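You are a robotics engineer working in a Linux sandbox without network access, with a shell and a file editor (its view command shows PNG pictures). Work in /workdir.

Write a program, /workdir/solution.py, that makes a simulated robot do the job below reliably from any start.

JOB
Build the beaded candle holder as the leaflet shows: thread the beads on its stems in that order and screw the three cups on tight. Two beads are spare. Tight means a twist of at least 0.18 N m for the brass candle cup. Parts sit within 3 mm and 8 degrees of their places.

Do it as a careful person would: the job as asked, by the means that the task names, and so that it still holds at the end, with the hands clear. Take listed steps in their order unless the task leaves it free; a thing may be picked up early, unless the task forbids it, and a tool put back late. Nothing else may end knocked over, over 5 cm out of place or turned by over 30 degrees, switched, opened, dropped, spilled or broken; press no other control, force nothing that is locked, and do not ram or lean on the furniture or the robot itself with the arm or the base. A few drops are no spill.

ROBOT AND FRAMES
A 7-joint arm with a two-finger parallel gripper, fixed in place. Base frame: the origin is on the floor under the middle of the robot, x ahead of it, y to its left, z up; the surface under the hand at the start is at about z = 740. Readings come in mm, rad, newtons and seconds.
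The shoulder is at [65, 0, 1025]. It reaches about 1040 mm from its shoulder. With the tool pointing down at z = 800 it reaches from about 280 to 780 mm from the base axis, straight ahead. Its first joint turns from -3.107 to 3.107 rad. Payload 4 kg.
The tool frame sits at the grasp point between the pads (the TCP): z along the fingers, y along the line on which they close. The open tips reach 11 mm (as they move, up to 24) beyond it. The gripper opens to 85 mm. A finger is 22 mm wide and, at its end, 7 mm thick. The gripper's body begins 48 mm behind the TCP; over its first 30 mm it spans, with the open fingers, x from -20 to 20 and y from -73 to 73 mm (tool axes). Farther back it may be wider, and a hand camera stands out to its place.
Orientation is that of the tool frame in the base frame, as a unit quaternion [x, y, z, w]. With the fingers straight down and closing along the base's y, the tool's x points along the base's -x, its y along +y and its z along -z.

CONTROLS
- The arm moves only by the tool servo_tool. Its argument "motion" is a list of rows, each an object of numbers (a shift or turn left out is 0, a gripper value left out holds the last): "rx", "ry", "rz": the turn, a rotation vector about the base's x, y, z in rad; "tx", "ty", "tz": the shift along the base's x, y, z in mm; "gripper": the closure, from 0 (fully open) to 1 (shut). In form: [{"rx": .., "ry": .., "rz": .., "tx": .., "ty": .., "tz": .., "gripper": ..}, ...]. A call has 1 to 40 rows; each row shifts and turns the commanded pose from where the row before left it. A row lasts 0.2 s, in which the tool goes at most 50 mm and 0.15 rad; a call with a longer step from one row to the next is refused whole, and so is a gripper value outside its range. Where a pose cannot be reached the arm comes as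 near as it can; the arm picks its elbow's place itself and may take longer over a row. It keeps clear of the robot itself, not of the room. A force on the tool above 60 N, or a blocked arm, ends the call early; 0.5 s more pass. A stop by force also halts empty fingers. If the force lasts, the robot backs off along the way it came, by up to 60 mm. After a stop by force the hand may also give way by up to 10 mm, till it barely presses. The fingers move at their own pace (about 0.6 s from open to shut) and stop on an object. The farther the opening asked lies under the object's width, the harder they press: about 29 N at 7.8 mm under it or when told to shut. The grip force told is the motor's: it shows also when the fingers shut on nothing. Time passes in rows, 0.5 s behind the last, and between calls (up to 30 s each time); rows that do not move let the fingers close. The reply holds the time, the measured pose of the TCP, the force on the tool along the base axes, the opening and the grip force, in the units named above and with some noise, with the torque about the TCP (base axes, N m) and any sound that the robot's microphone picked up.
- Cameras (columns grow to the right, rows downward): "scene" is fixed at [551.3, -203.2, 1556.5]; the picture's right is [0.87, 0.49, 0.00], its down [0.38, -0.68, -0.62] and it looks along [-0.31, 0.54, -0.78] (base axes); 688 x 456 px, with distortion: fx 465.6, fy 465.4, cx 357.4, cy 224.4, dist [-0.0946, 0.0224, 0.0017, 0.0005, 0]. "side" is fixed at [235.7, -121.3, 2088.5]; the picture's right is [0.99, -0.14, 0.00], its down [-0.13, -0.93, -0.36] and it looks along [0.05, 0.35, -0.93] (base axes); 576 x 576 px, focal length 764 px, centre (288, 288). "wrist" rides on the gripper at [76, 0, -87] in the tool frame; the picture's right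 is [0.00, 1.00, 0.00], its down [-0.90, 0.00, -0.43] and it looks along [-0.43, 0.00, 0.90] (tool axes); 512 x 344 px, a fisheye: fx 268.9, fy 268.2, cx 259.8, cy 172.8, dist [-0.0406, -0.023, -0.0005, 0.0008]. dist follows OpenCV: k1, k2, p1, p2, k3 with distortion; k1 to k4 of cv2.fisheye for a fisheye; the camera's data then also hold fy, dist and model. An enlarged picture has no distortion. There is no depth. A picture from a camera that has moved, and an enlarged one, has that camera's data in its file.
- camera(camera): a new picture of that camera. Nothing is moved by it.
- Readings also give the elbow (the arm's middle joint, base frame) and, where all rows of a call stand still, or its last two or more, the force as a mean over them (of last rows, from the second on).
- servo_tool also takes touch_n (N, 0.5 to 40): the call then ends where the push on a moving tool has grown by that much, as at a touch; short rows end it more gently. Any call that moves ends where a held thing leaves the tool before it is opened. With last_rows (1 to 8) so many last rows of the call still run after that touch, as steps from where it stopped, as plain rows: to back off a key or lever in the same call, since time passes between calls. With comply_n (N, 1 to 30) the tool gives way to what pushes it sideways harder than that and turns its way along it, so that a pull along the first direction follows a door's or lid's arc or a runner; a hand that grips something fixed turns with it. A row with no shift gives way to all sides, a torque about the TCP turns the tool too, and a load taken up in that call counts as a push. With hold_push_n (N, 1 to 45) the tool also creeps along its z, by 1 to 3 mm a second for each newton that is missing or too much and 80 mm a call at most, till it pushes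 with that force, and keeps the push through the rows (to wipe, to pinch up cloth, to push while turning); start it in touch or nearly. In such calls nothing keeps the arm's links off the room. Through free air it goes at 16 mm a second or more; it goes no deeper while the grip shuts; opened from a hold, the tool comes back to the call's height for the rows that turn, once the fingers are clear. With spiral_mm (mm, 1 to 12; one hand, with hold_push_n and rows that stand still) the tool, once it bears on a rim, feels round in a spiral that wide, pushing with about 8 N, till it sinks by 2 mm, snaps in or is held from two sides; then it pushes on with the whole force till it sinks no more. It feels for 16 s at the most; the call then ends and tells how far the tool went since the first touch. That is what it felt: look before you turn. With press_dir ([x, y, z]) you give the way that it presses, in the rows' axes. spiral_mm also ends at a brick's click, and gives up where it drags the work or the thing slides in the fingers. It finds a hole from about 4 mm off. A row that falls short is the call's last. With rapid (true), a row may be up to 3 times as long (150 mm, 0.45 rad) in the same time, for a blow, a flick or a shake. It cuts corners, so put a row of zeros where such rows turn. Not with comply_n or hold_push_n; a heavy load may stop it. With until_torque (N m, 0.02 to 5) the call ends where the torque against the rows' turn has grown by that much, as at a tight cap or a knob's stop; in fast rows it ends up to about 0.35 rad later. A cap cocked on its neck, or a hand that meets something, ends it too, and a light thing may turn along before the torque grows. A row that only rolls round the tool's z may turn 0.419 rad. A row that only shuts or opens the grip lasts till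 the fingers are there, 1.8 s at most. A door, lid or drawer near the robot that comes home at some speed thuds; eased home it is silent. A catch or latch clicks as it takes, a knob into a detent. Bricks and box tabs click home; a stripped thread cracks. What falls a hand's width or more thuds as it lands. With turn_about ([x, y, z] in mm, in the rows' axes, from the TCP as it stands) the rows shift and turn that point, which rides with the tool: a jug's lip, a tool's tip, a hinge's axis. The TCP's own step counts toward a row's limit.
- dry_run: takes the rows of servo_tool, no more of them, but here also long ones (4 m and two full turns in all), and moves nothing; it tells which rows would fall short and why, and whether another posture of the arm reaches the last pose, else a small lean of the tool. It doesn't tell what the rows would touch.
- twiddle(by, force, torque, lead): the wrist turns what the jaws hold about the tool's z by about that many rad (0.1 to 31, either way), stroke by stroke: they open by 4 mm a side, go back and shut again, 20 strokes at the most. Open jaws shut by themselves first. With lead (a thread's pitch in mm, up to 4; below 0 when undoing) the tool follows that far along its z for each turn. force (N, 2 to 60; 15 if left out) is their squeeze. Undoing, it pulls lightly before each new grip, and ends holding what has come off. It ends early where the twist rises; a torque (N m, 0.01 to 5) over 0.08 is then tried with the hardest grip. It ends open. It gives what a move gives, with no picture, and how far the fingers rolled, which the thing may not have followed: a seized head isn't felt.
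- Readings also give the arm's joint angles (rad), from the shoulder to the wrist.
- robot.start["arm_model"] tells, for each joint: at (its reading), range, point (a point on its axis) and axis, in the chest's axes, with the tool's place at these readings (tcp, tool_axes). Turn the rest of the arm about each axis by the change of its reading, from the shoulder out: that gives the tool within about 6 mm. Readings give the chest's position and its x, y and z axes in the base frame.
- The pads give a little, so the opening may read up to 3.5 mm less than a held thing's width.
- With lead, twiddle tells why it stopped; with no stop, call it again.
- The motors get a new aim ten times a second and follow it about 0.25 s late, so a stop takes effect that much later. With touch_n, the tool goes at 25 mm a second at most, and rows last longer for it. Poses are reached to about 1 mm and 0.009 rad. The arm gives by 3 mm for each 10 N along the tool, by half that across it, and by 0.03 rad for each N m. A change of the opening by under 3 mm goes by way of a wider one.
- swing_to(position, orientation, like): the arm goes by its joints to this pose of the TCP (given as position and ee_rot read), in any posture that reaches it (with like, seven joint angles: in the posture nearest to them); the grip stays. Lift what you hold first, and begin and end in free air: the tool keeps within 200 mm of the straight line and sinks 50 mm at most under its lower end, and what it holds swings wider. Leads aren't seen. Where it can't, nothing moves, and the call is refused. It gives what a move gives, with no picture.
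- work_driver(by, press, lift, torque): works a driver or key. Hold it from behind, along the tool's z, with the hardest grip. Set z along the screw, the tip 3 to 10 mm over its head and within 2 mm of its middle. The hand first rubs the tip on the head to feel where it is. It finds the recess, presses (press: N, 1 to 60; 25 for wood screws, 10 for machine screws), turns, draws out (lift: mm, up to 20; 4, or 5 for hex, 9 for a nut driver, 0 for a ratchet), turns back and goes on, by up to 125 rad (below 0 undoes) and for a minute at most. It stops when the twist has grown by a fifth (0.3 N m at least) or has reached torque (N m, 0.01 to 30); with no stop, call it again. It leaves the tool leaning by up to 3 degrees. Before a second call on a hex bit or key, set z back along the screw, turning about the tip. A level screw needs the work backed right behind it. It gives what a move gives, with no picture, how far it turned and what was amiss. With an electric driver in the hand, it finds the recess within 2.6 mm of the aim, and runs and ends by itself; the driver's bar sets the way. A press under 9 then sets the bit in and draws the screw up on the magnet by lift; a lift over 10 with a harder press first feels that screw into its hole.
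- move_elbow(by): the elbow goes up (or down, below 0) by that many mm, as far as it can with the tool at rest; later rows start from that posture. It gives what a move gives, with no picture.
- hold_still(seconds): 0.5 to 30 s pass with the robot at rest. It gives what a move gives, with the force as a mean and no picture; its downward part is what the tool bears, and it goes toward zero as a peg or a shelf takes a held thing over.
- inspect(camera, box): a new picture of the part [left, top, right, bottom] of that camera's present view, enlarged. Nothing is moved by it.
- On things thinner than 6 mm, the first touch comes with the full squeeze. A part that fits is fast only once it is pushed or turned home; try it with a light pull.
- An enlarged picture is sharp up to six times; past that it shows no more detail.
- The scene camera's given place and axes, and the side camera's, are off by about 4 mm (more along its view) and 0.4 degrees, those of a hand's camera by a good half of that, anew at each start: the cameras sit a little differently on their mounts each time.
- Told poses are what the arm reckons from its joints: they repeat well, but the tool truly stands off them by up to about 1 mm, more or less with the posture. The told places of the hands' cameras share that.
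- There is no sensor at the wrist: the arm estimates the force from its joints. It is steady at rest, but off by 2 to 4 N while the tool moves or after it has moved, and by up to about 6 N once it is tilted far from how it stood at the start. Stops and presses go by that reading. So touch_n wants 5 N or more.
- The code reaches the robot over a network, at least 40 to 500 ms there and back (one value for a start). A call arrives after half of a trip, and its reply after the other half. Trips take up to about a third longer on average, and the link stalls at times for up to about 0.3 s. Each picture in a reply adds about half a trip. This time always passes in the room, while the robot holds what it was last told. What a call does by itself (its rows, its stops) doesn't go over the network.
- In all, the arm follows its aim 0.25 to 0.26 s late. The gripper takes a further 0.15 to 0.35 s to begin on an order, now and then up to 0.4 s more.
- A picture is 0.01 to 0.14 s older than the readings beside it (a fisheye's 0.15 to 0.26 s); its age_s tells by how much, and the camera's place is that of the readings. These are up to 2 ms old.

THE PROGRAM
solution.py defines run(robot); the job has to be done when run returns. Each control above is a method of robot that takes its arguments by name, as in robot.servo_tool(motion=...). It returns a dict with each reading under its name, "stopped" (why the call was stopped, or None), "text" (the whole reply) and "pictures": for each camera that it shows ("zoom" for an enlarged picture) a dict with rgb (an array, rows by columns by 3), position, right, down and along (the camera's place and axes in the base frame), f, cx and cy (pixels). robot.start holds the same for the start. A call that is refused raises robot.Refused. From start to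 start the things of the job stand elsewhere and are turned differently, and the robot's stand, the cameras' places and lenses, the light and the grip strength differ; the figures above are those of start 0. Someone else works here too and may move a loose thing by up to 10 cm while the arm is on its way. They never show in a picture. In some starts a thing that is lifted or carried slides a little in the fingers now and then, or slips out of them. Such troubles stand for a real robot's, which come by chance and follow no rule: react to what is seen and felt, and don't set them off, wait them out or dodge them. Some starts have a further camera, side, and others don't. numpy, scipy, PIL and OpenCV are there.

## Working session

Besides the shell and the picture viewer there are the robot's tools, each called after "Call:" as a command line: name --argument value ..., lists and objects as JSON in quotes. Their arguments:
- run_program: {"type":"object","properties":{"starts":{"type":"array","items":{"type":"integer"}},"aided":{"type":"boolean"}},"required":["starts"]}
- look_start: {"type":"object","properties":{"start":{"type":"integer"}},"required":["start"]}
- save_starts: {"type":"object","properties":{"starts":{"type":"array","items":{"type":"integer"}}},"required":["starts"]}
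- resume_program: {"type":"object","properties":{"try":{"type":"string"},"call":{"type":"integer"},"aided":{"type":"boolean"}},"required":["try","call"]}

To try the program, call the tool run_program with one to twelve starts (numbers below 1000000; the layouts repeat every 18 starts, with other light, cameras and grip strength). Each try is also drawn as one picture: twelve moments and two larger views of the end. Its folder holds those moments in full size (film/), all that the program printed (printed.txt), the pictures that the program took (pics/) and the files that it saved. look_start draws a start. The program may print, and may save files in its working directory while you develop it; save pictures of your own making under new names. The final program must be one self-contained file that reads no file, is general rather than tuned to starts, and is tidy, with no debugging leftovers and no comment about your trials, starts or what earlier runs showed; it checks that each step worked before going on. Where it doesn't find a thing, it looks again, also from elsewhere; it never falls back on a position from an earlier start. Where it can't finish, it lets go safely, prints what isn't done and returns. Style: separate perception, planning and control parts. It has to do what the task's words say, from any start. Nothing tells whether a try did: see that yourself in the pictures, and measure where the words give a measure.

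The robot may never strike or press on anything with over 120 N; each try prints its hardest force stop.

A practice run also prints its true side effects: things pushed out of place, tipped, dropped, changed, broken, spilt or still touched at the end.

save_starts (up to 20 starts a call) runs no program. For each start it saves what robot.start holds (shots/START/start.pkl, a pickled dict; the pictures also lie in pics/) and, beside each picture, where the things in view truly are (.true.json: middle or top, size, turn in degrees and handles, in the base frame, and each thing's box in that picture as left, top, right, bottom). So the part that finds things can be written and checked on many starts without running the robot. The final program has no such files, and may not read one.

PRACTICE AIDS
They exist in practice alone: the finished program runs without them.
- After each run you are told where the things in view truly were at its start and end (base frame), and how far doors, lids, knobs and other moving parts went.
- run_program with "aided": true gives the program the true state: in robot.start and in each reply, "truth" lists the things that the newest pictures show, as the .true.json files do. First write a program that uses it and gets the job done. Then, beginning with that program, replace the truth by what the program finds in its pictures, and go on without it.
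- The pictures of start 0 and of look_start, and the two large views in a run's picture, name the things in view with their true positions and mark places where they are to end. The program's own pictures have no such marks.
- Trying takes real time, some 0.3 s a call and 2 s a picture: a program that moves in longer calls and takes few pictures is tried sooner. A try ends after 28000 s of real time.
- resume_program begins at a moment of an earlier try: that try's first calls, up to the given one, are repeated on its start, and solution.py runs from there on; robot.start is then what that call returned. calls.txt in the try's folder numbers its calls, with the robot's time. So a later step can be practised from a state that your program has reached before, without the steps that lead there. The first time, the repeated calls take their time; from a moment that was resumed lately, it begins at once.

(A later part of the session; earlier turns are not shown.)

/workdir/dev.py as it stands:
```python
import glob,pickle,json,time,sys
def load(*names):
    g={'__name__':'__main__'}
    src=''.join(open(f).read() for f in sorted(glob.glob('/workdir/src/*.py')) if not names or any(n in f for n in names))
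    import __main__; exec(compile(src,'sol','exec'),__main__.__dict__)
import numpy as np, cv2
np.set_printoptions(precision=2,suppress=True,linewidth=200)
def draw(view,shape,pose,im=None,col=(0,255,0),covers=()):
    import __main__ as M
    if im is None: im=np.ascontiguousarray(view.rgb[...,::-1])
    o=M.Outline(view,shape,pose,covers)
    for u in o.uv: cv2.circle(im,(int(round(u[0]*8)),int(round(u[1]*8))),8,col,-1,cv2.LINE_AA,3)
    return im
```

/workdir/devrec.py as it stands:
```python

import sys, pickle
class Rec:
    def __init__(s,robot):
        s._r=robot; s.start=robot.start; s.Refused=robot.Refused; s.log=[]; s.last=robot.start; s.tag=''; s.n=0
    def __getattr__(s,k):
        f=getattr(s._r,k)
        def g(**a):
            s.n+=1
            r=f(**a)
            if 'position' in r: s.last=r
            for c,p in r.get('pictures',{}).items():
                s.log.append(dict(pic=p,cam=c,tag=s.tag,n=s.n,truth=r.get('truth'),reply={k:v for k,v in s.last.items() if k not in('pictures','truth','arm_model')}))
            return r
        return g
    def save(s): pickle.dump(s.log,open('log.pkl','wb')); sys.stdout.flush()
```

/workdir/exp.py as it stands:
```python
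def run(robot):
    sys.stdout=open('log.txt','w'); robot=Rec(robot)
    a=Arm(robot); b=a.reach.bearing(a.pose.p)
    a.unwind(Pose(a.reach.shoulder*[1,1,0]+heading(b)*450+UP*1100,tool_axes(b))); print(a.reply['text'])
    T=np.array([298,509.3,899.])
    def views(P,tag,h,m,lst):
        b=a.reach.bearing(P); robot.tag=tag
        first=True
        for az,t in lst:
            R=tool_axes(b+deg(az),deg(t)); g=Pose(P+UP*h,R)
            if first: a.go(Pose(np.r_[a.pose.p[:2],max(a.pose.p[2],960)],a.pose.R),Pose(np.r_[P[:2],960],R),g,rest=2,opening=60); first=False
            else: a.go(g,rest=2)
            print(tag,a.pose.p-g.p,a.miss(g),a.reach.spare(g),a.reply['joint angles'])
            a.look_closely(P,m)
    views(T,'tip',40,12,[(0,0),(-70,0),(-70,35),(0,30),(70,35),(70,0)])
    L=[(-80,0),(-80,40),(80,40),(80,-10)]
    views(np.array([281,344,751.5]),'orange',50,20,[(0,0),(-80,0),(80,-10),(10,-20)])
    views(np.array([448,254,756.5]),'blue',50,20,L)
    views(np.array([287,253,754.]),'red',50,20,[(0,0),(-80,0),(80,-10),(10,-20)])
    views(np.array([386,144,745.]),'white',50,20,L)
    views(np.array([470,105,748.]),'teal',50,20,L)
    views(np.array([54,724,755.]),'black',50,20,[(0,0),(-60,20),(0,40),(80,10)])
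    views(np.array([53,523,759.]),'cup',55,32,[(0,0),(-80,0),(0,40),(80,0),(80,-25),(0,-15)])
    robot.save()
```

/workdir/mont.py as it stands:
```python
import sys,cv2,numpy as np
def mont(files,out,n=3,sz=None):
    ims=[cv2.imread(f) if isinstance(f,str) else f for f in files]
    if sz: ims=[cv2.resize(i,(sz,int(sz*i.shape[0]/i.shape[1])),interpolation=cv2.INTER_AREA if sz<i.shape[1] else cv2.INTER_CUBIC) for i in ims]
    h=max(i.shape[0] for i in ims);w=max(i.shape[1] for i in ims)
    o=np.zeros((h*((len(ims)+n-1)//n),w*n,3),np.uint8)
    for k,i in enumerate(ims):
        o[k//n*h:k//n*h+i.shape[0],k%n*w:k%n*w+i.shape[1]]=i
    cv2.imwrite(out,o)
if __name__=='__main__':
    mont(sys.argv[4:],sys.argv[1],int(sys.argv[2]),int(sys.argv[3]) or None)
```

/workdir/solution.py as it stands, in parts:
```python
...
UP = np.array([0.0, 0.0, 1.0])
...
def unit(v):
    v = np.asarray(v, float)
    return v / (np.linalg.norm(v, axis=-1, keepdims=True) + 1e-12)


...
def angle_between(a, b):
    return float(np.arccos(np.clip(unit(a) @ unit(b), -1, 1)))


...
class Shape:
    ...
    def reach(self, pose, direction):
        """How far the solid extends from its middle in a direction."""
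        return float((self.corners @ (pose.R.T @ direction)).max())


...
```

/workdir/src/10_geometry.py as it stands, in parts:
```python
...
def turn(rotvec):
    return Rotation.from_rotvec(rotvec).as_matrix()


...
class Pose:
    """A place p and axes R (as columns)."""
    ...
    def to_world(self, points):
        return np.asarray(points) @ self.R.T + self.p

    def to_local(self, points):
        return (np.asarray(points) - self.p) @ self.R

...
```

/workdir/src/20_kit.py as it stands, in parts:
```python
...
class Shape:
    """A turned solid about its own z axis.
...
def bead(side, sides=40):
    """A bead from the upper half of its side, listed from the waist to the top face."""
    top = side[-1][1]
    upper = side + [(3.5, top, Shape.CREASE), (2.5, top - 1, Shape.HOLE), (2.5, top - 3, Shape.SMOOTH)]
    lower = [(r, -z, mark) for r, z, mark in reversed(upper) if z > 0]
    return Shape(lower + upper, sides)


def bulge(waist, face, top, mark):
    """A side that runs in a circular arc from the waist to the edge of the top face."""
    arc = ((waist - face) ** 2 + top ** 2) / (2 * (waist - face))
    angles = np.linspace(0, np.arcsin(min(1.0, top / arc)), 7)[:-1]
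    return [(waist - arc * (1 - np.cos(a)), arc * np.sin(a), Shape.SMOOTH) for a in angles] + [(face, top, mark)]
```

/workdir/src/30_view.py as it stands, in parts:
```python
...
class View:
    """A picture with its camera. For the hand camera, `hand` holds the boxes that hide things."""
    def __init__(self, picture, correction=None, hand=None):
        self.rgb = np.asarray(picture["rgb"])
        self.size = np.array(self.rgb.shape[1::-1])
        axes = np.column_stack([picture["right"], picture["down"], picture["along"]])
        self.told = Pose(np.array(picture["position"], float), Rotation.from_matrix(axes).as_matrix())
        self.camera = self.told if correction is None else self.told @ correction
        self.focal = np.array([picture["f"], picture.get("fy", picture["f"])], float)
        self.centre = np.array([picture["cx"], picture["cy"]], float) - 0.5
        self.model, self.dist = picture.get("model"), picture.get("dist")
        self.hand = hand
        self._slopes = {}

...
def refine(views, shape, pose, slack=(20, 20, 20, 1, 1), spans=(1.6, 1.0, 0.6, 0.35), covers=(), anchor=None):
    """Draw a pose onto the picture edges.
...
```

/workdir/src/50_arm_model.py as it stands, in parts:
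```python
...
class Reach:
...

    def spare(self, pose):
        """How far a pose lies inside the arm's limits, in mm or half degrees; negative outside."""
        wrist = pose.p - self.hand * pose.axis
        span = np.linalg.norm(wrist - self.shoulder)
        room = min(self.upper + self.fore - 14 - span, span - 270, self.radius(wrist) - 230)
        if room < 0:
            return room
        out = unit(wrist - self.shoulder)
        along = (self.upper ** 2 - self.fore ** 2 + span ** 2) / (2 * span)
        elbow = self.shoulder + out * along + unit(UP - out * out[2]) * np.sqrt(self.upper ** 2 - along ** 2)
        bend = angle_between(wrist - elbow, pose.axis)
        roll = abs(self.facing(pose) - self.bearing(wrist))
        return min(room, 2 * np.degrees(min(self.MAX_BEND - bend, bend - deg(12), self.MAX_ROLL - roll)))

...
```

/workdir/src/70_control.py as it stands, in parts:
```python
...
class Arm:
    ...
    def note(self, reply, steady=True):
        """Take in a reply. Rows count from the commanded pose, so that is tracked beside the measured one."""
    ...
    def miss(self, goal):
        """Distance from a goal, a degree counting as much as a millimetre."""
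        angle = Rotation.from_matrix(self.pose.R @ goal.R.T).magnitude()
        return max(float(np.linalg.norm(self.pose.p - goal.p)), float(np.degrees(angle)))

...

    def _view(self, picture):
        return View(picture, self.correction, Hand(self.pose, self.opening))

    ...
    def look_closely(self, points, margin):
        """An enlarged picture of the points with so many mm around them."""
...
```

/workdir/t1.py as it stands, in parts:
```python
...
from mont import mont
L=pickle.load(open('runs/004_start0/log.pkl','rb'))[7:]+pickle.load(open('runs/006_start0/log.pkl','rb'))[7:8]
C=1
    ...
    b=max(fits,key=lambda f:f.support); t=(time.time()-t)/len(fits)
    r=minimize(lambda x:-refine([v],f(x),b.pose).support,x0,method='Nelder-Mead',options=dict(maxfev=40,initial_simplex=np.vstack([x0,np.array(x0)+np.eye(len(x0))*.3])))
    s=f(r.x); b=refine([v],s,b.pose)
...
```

View /workdir/v/a.png

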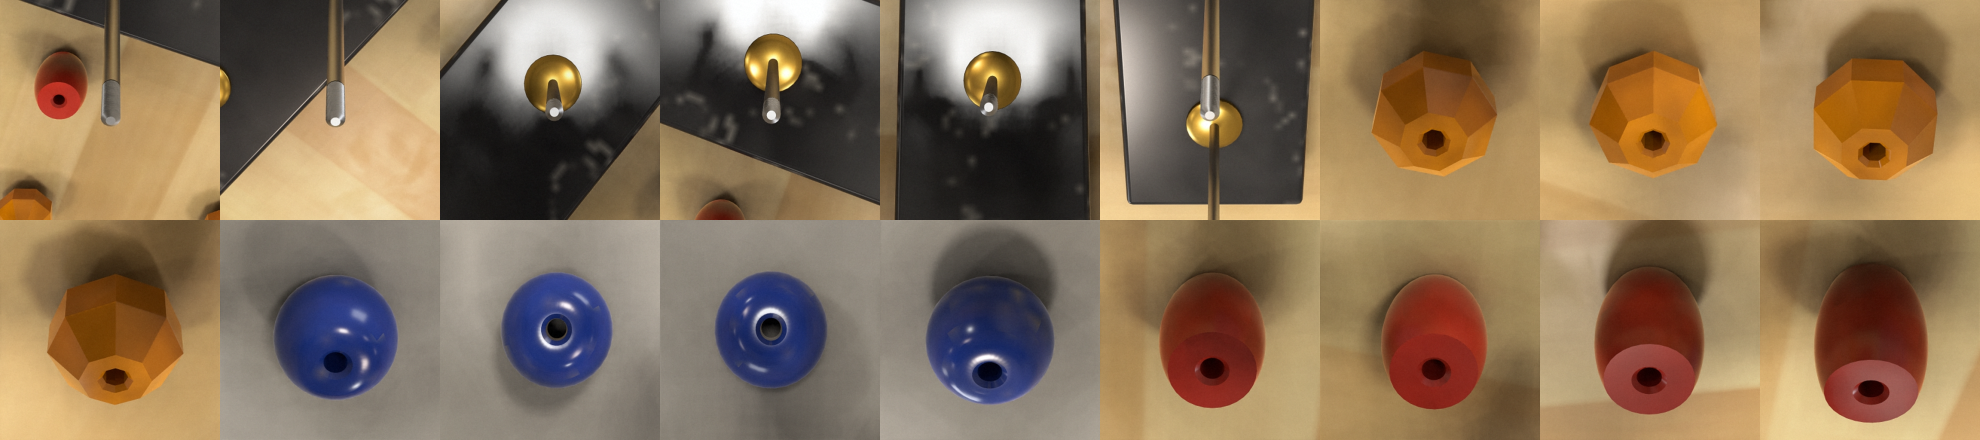

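```bash
cd /workdir
python3 - <<'E'
f='src/50_arm_model.py'; s=open(f).read()
s=s.replace("""        out = unit(wrist - self.shoulder)
        along = (self.upper ** 2 - self.fore ** 2 + span ** 2) / (2 * span)
        elbow = self.shoulder + out * along + unit(UP - out * out[2]) * np.sqrt(self.upper ** 2 - along ** 2)
        bend = angle_between(wrist - elbow, pose.axis)
""","""        bend = angle_between(wrist - self.elbow(pose), pose.axis)
""").replace("""    def spare(self, pose):""","""    def elbow(self, pose):
        \"\"\"Where the elbow is when it stands as high as it can.\"\"\"
        line = pose.p - self.hand * pose.axis - self.shoulder
        span, out = np.linalg.norm(line), unit(line)
        along = (self.upper ** 2 - self.fore ** 2 + span ** 2) / (2 * span)
        return self.shoulder + out * along + unit(UP - out * out[2]) * np.sqrt(max(self.upper ** 2 - along ** 2, 0))

    def spare(self, pose):""")
open(f,'w').write(s)
f='src/70_control.py'; s=open(f).read()
s=s.replace("""    def _view(self""","""    def raise_elbow(self):
        \"\"\"The elbow creeps sideways as the tool turns; bring it back to the top.\"\"\"
        sag = self.reach.elbow(self.pose)[2] - self.reply["elbow"][2]
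        if sag > 8:
            self.note(self.robot.move_elbow(by=float(sag)))

    def _view(self""")
open(f,'w').write(s)
s=open('exp.py').read()
s=s.replace("            a.look_closely(P,m)","            a.look_closely(P,m); e=a.reach.elbow(a.pose)-a.reply['elbow']; a.raise_elbow(); print('   ',e,a.reach.elbow(a.pose)-a.reply['elbow'],a.miss(g),a.reply['time'],a.reply['stopped']); robot.save()")
s=s.replace("L=[(-80,0),(-80,40),(80,40),(80,-10)]","L=[(-80,0),(-80,30),(0,-15),(80,0),(80,30)]")
open('exp.py','w').write(s)
E
cat src/*.py devrec.py exp.py > solution.py
```

```text
(no output)
```

Call:
run_program --starts '[0]'

```text
start 0: the program crashed; ended at 158 s after 76 calls; force stops 0; side effects: none; picture: runs/009_start0/film.png
truly, at the start (base frame, mm): orange bicone bead middle [281.0, 344.0, 751.0], turned 22.0 degrees; white disc bead middle [232.0, 678.0, 750.0], turned 116.0 degrees; blue round bead middle [125.0, 379.0, 751.0], turned 150.0 degrees; teal wheel bead middle [-65.0, 660.0, 748.0], turned -27.0 degrees; red barrel bead middle [287.0, 253.0, 754.0], turned -98.0 degrees; black drum bead middle [54.0, 724.0, 755.0], turned 71.0 degrees; white disc bead middle [623.0, 233.0, 745.0], turned 174.0 degrees; red barrel bead middle [138.0, 439.0, 754.0], turned 135.0 degrees; teal wheel bead middle [576.0, 138.0, 748.0], turned 131.0 degrees; orange bicone bead middle [198.0, 396.0, 751.0], turned 176.0 degrees; blue round bead middle [179.0, 700.0, 756.0], turned -155.0 degrees; orange bicone bead middle [468.0, 473.0, 751.0], turned -136.0 degrees; white disc bead middle [386.0, 144.0, 745.0], turned -176.0 degrees; blue round bead middle [448.0, 254.0, 756.0], turned -29.0 degrees; teal wheel bead middle [470.0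, 105.0, 748.0], turned -137.0 degrees; red barrel bead middle [246.0, 453.0, 754.0], turned -145.0 degrees
truly, at the end (base frame, mm): orange bicone bead middle [281.0, 344.0, 751.0], turned 22.0 degrees; white disc bead middle [232.0, 678.0, 750.0], turned 116.0 degrees; blue round bead middle [125.0, 379.0, 751.0], turned 150.0 degrees; teal wheel bead middle [-65.0, 660.0, 748.0], turned -27.0 degrees; red barrel bead middle [287.0, 253.0, 754.0], turned -98.0 degrees; black drum bead middle [54.0, 724.0, 755.0], turned 71.0 degrees; white disc bead middle [623.0, 233.0, 745.0], turned 174.0 degrees; red barrel bead middle [138.0, 439.0, 754.0], turned 135.0 degrees; teal wheel bead middle [576.0, 138.0, 748.0], turned 131.0 degrees; orange bicone bead middle [198.0, 396.0, 751.0], turned 176.0 degrees; blue round bead middle [179.0, 700.0, 756.0], turned -155.0 degrees; orange bicone bead middle [468.0, 473.0, 751.0], turned -136.0 degrees; white disc bead middle [386.0, 144.0, 745.0], turned -176.0 degrees; blue round bead middle [448.0, 254.0, 756.0], turned -29.0 degrees; teal wheel bead middle [470.0, 105.0, 748.0], turned -137.0 degrees; red barrel bead middle [246.0, 453.0, 754.0], turned -145.0 degrees
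Traceback (most recent call last):
  File "solution.py", line 597, in run
    views(np.array([54,724,755.]),'black',50,20,[(0,0),(-60,20),(0,40),(80,10)])
    ~~~~~^^^^^^^^^^^^^^^^^^^^^^^^^^^^^^^^^^^^^^^^^^^^^^^^^^^^^^^^^^^^^^^^^^^^^^^
  File "solution.py", line 586, in views
    if first: a.go(Pose(np.r_[a.pose.p[:2],max(a.pose.p[2],960)],a.pose.R),Pose(np.r_[P[:2],960],R),g,rest=2,opening=60); first=False
              ~~~~^^^^^^^^^^^^^^^^^^^^^^^^^^^^^^^^^^^^^^^^^^^^^^^^^^^^^^^^^^^^^^^^^^^^^^^^^^^^^^^^^^^^^^^^^^^^^^^^^^^^^^
  File "solution.py", line 520, in go
    raise Trouble(stopped)
<run_path>.Trouble: the arm fell short
```

```bash
cd /workdir; d=$(ls -d runs/*|tail -1); tail -n +12 $d/log.txt | sed -E 's/([0-9]\.[0-9]{2})[0-9]+/\1/g' | paste - - | cut -c1-200 | tail -32;   python3 mont.py v/a.png 8 250 $(ls $d/pics/*_zoom.png | tail -n 20)
```

```text
tip [-0.1 -0.2 -0.4] 0.45 74.25 [1.22, 0.68, 0.16, 1.22, -0.11, 1.24, 0.08]	    [15.42 -7.56   0.14] [15.42 -7.56   0.14] 0.45 8.8 None
tip [-0.3  0.2  0. ] 0.43 74.25 [1.37, 0.70, 0.46, 1.23, -0.31, 1.26, -0.99]	    [ 52.48 -27.84   7.96] [ 52.48 -27.84   7.96] 0.43 12.0 None
tip [-0.3  0.5 -0.1] 0.59 88.08 [1.88, 0.75, 0.77, 1.46, 0.11, 0.95, -1.45]	    [113.26 -22.63    28.53] [56.13 -8.59  6.41] 0.53 16.1 None
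tip [ 0.2  0.4 -0.2] 0.48 15.29 [0.87, 0.44, -0.35, 1.85, 0.43, 0.37, -0.38]	    [-46.58  19.59    4.34] [-46.58  19.59    4.34] 0.48 19.5 None
tip [-0.2  0.6 -0.6] 0.87 88.08 [0.24, 1.02, -1.23, 1.42, 0.43, 1.00, 1.05]	    [-169.21  113.39  106.34  ] [-38.59  33.72   5.56] 0.64 25.8 None
tip [ 0.   0.7 -0.1] 0.70 74.25 [1.13, 0.68, 0.0, 1.22, -0.00, 1.23, 1.22]	    [-5.96  3.38 -0.40] [-5.96  3.38 -0.40] 0.70 28.3 None
orange [-0.8  0.4  0.4] 0.97 42.88 [1.18, 0.6, 0.25, 1.96, -0.24, 0.60, 0.23]	    [ 30.57 -20.15   2.13] [ 30.57 -20.15   2.13] 0.97 33.3 None
orange [-0.4  0.6  0.1] 0.72 42.88 [1.42, 0.65, 0.62, 1.98, -0.60, 0.69, -0.82]	    [ 84.28 -58.89   18.45] [ 43.60 -29.01   4.49] 0.81 38.3 None
orange [-0.3  0.2  0. ] 0.36 52.25 [0.90, 0.65, -0.30, 1.91, 0.53, 0.73, 0.81]	    [-54.25  24.32   5.63] [-54.25  24.32   5.63] 0.36 44.0 None
orange [-0.1  1.4  0.2] 1.41 89.89 [1.00, 0.79, -0.05, 1.59, 0.09, 1.10, 0.07]	    [-12.96   7.39   0.84] [-12.96   7.39   0.84] 1.41 47.5 None
blue [-0.4  0.4 -0.2] 0.60 56.77 [0.80, 0.68, 0.34, 1.77, -0.32, 0.73, -1.1]	    [ 28.00 -45.44   5.08 ] [ 28.00 -45.44   5.08 ] 0.60 54.7 None
blue [-0.7  0.3  0. ] 0.76 71.93 [1.39, 0.86, 0.75, 1.81, -0.04, 0.66, -1.61]	    [108.70  -88.79  38.35] [ 41.78 -32.91   5.09] 0.54 59.0 None
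blue [-0.2  0.4 -0.4] 0.59 88.28 [0.28, 0.89, -0.53, 1.45, 0.41, 1.17, -0.33]	    [-58.98  83.08  22.28] [-29.01  42.08   5.40] 0.54 65.0 None
blue [-0.5  0.1 -0.4] 0.64 56.77 [0.19, 0.76, -0.59, 1.75, 0.57, 0.80, 0.89]	    [-66.86  92.12  24.23] [-28.26  40.26    4.78] 0.61 70.3 None
blue [-0.7 -0.3  0.1] 0.76 71.93 [-0.18, 0.87, -0.67, 1.78, -0.03, 0.66, 1.69]	    [-38.00 132.93    36.44 ] [-11.65  43.11   3.31] 0.45 74.5 None
red [ 0.  -0.5 -0.2] 0.53 28.90 [0.88, 0.49, 0.06, 2.18, -0.06, 0.46, 0.07]	    [ 2.30  -3.11  0.05] [ 2.30  -3.11  0.05] 0.53 80.7 None
red [ 0.2  0.4 -0.3] 0.53 28.90 [1.18, 0.52, 0.46, 2.19, -0.48, 0.51, -0.90]	    [ 47.73 -45.19   6.90] [ 47.73 -45.19   6.90] 0.53 84.1 None
red [-0.2  0.5 -0.4] 0.67 39.03 [0.88, 0.53, -0.13, 2.14, 0.44, 0.57, 0.84]	    [-23.74  14.69   0.81] [-23.74  14.69   0.81] 0.67 90.0 None
red [-0.2 -0.1  0.2] 0.30 85.81 [0.94, 0.67, 0.09, 1.85, -0.00, 0.95, 0.16]	    [ 7.81 -6.51 -0.21] [ 7.81 -6.51 -0.21] 0.30 93.4 None
white [ 0.   0.2 -0.2] 0.28 29.05 [0.70, 0.55, 0.39, 2.15, -0.43, 0.51, -0.95]	    [ 21.84 -54.02   5.83] [ 21.84 -54.02   5.83] 0.28 100.6 None
white [ 0.4  0.6 -0.4] 0.82 55.16 [1.45, 0.82, 0.89, 2.15, -0.20, 0.48, -1.52]	    [ 124.66 -117.68   52.73] [ 44.17  -39.05   5.09] 0.33 105.5 None
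white [ 0.   0.2 -0.9] 0.92 73.89 [-0.02, 0.79, -0.67, 1.86, 0.53, 0.96, -0.51]	    [-59.15 119.84  32.47] [-22.01  47.55   4.54] 0.80 111.8 None
white [ 0.1  0.1 -0.4] 0.42 29.05 [-0.00, 0.63, -0.58, 2.12, 0.64, 0.57, 0.76]	    [-47.04  95.15  18.46] [-24.37  51.92   5.62] 0.24 117.1 None
white [0.4 0.1 0. ] 0.41 55.16 [-0.58, 0.85, -0.82, 2.11, 0.16, 0.46, 1.59]	    [ -2.87 175.92  54.67] [-1.63e-02  4.88e+01  3.32e+00] 0.33 121.9 None
teal [-1.  -0.8 -0.4] 1.34 44.99 [0.52, 0.64, 0.40, 1.93, -0.40, 0.64, -1.01]	    [ 14.08 -61.62    6.75  ] [ 14.08 -61.62    6.75  ] 1.34 131.2 None
teal [-0.6 -0.9 -0.1] 1.08 64.40 [1.16, 0.86, 0.84, 1.95, -0.14, 0.57, -1.53]	    [  89.31 -133.66   48.03] [ 31.27  -44.93   5.22] 1.12 135.8 None
teal [-1.1 -0.7 -0.3] 1.33 91.03 [-0.10, 0.86, -0.60, 1.62, 0.47, 1.08, -0.41]	    [-33.65 112.59  27.97 ] [-15.68  56.26   7.04] 1.28 141.9 None
teal [-1.1 -0.8 -0.3] 1.39 44.99 [-0.16, 0.72, -0.62, 1.90, 0.63, 0.71, 0.81]	    [-34.90 114.56  24.81] [-15.11  55.02   6.01] 1.20 147.3 None
teal [-0.6 -1.1 -0.1] 1.25 64.40 [-0.6, 0.87, -0.73, 1.91, 0.04, 0.57, 1.66]	    [ 13.58 153.87  44.49] [ 5.71 51.63  4.45] 1.08 151.7 None
```

View /workdir/v/a.png

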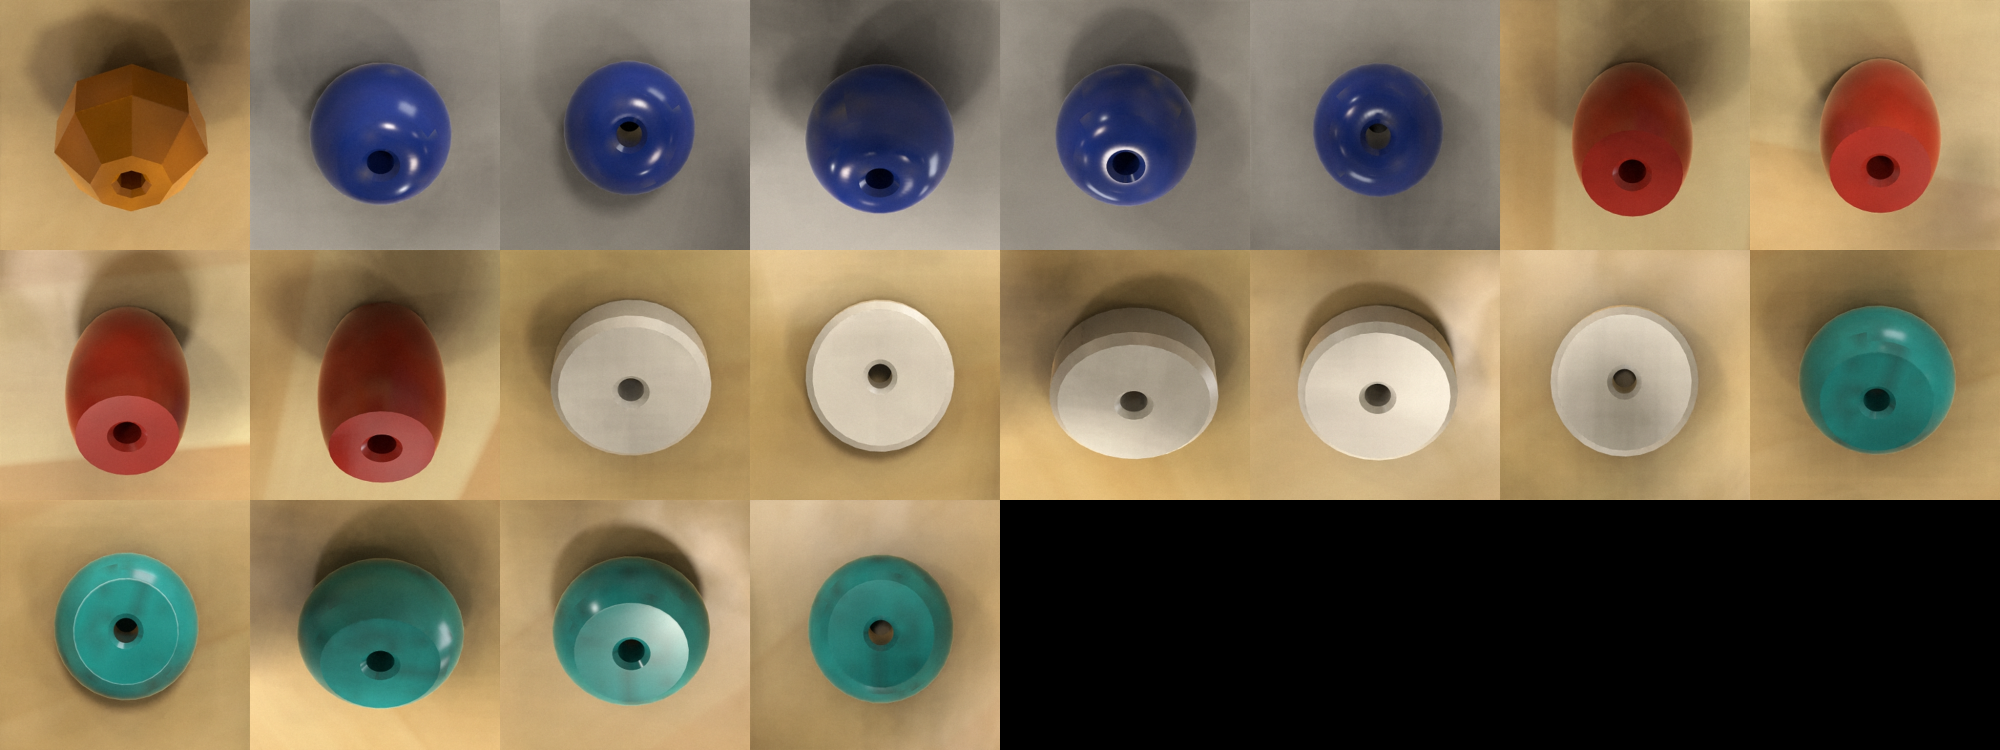

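```bash
cd /workdir; cat > t2.py <<'E'
from dev import *; load()
from mont import mont
L=pickle.load(open('runs/009_start0/log.pkl','rb'))
L6=pickle.load(open('runs/006_start0/log.pkl','rb'))
C=1
stem=lambda x:Shape([(2,-30,0),(2,-x[0],C),(2,-x[1],C),(x[2],0,C),(0.01,0,0)],24)
mk={'tip':(stem,[12,1,1],[298,509.3,899]),
'orange':(lambda x:bead([(x[2],x[0],C),(x[1],11.5,C)],8),[4,7,13.5],[281,344,751.5]),
'blue':(lambda x:bead(bulge(x[1],x[0],11.5,0)),[7.1,13.5],[448,254,756.5]),
'red':(lambda x:bead(bulge(x[1],x[0],14,C)),[9,11.5],[287,253,754]),
'white':(lambda x:bead([(x[1],5-x[0],C),(x[1]-x[0],5,C)]),[1.5,15],[386,144,745]),
'teal':(lambda x:bead(bulge(x[1],x[0],8,C)),[10.5,15],[470,105,748])}
obs=[]
for k,(f,x0,P) in mk.items():
    s=f(x0)
    for l in L:
        if l['tag']!=k: continue
        v=View(l['pic'])
        fits=[refine([v],s,Pose(np.array(P,float)+[dx,dy,0],turn([0,0,a])),slack=(20,20,.3 if k=='tip' else 20,.002,1),spans=(2.5,1.6,1,.6,.35)) for dx in(-1.5,1.5) for dy in (-1.5,1.5) for a in ([0,.26,.52] if k=='orange' else [0])]
        b=max(fits,key=lambda f:f.support); obs.append((k,v,b))
        r=l['reply']; T=Pose(np.array(r['position']),Rotation.from_quat(r['ee_rot']).as_matrix())
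        if k in('tip','white'):print(k,b.pose.p-P,round(b.support,2),T.to_local(v.told.p), T.to_world([76,0,-86.8])-v.told.p)
keys=list(mk)
def res(x,ks):
    cor=Pose(x[:3],turn(x[3:6]));o=[]
    for k,v,b in obs:
        if k not in ks: continue
        P=x[6+3*keys.index(k):][:3]; q=(v.told@cor).to_local(P); m=v.told.to_local(b.pose.p); o.append((q[:2]-m[:2]/m[2]*q[2])/0.2)
    return np.r_[np.ravel(o),x[:3]/2.5,x[3:6]/.004]
x0=np.r_[np.zeros(6),np.ravel([mk[k][2] for k in keys])]
for ks in [['tip'],keys]:
    s=least_squares(res,x0,args=(ks,)); print(s.x[:3],s.x[3:6]*57.3,(s.x-x0)[6:].reshape(-1,3),'rms',np.std(s.fun[:-6])*.2, 'at work',Pose(s.x[:3],turn(s.x[3:6])).to_world([0,20,130])-[0,20,130])
x=s.x;cor=Pose(x[:3],turn(x[3:6]))
for k,(f,x0,P) in mk.items():
    P=x[6+3*keys.index(k):][:3]
    O=[(v,b) for kk,v,b in obs if kk==k]
    def ev(y,pr=False):
        s=f(y); fs=[refine([v],s,b.pose,slack=(20,20,20,.002 if k=='tip' else 1,1),spans=(.6,.35)) for v,b in O]
        d=np.array([np.linalg.norm(g.pose.p-v.told.p)-np.linalg.norm(P-(v.told@cor).p) for g,(v,b) in zip(fs,O)])
        if pr: print(k,y,'depth err',d,'sup',np.array([g.support for g in fs]),'tilt',np.array([angle_between(g.pose.axis,UP)*57.3 for g in fs]))
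        return -np.mean([g.support for g in fs])+(0 if k=='tip' else 0.1*d.mean()**2)
    ev(np.array(x0,float),True)
    r=minimize(ev,x0,method='Nelder-Mead',options=dict(maxfev=60,initial_simplex=np.vstack([x0,np.array(x0)+np.eye(len(x0))*.2])))
    ev(r.x,True)
pickle.dump(x[:6],open('cor0.pkl','wb'))
E
python3 t2.py
```

```text
tip [-0.96 -0.99  0.  ] 0.64 [ 76.26   0.16 -86.83] [-0.25 -0.16 -0.03]
tip [-0.94  0.3   0.  ] 0.71 [ 75.99  -0.77 -86.82] [-0.06 -0.76 -0.03]
tip [-0.11  0.22  0.  ] 0.95 [ 75.93  -0.26 -86.66] [-0.04 -0.26  0.16]
tip [-0.58 -0.31  0.  ] 0.75 [ 76.13   0.21 -86.59] [-0.28 -0.11  0.12]
tip [ 0.03 -0.56  0.  ] 0.9 [ 75.44   0.55 -86.84] [-0.73 -0.05  0.29]
tip [ 0.4  -0.94  0.  ] 0.77 [ 75.73   0.35 -86.94] [-0.44 -0.05 -0.14]
white [ 0.25  0.73 -1.  ] 0.82 [ 75.37  -0.35 -86.4 ] [ 0.06 -0.72  0.39]
white [ 0.75  0.39 -1.23] 0.85 [ 75.53  -0.69 -86.61] [-0.39 -0.64  0.4 ]
white [-0.28 -0.28 -0.38] 0.87 [ 76.27  -0.29 -86.87] [-0.14 -0.38 -0.  ]
white [ 0.55 -1.05 -0.52] 0.84 [ 76.12   0.52 -86.81] [-0.48 -0.24 -0.01]
white [ 0.07 -1.02 -1.32] 0.79 [ 75.62   0.28 -86.72] [-0.34  0.22  0.26]
[ 0.35 -0.1   0.17] [0.   0.01 0.02] [[-0.01 -0.12  1.44]
 [ 0.    0.    0.  ]
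 [ 0.    0.    0.  ]
 [ 0.    0.    0.  ]
 [ 0.    0.    0.  ]
 [ 0.    0.    0.  ]] rms 0.0914107142410514 at work [ 0.36 -0.1   0.17]
[ 0.27 -0.05  0.16] [ 0.07  0.01 -0.1 ] [[-0.01 -0.09  1.2 ]
 [ 1.    0.49  0.45]
 [ 0.44 -0.03  0.7 ]
 [ 0.69 -0.12  0.57]
 [ 0.57 -0.27  0.26]
 [ 1.08  0.45  0.27]] rms 0.1192245341182347 at work [ 0.32 -0.21  0.18]
tip [12.  1.  1.] depth err [-1.25  0.46 -0.56 -1.96 -0.52 -2.1 ] sup [0.66 0.7  0.96 0.82 0.91 0.82] tilt [0. 0. 0. 0. 0. 0.]
tip [12.11  1.09  1.  ] depth err [-1.52  0.14 -0.66 -2.21 -0.6  -1.92] sup [0.68 0.69 0.96 0.82 0.91 0.82] tilt [0. 0. 0. 0. 0. 0.]
orange [ 4.   7.  13.5] depth err [1.27 1.56 0.98 1.2 ] sup [0.88 0.9  0.91 0.91] tilt [0.5  0.54 0.26 0.38]
orange [ 3.99  6.94 13.37] depth err [ 0.01  0.28 -0.27  0.31] sup [0.87 0.88 0.9  0.9 ] tilt [0.41 0.26 0.23 0.34]
blue [ 7.1 13.5] depth err [3.65 3.95 2.89 3.11 4.29] sup [0.88 0.76 0.88 0.89 0.65] tilt [0.49 0.8  0.6  0.35 0.63]
blue [ 6.98 13.2 ] depth err [ 0.41  0.42 -0.57 -0.23  0.04] sup [0.82 0.78 0.84 0.77 0.72] tilt [0.5  0.53 0.93 1.85 0.35]
red [ 9.  11.5] depth err [3.15 3.05 2.11 2.56] sup [0.9  0.89 0.93 0.92] tilt [0.7  0.64 0.41 0.56]
red [ 8.78 11.31] depth err [ 0.36  0.25 -0.44  0.36] sup [0.87 0.85 0.89 0.89] tilt [0.24 0.32 0.42 0.33]
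white [ 1.5 15. ] depth err [1.62 1.68 0.98 1.16 1.96] sup [0.83 0.85 0.88 0.85 0.8 ] tilt [0.31 0.12 0.44 0.3  0.89]
white [ 1.51 14.86] depth err [ 0.22  0.11 -0.3  -0.24  0.42] sup [0.81 0.83 0.86 0.83 0.79] tilt [0.24 0.35 0.39 0.26 1.54]
teal [10.5 15. ] depth err [2.45 3.75 2.22 2.06 2.97] sup [0.88 0.86 0.86 0.9  0.8 ] tilt [1.44 1.19 1.88 1.12 0.27]
teal [10.38 14.72] depth err [-0.04  0.6   0.31 -0.48  0.02] sup [0.89 0.89 0.84 0.88 0.76] tilt [1.36 1.21 1.59 1.05 0.44]
```

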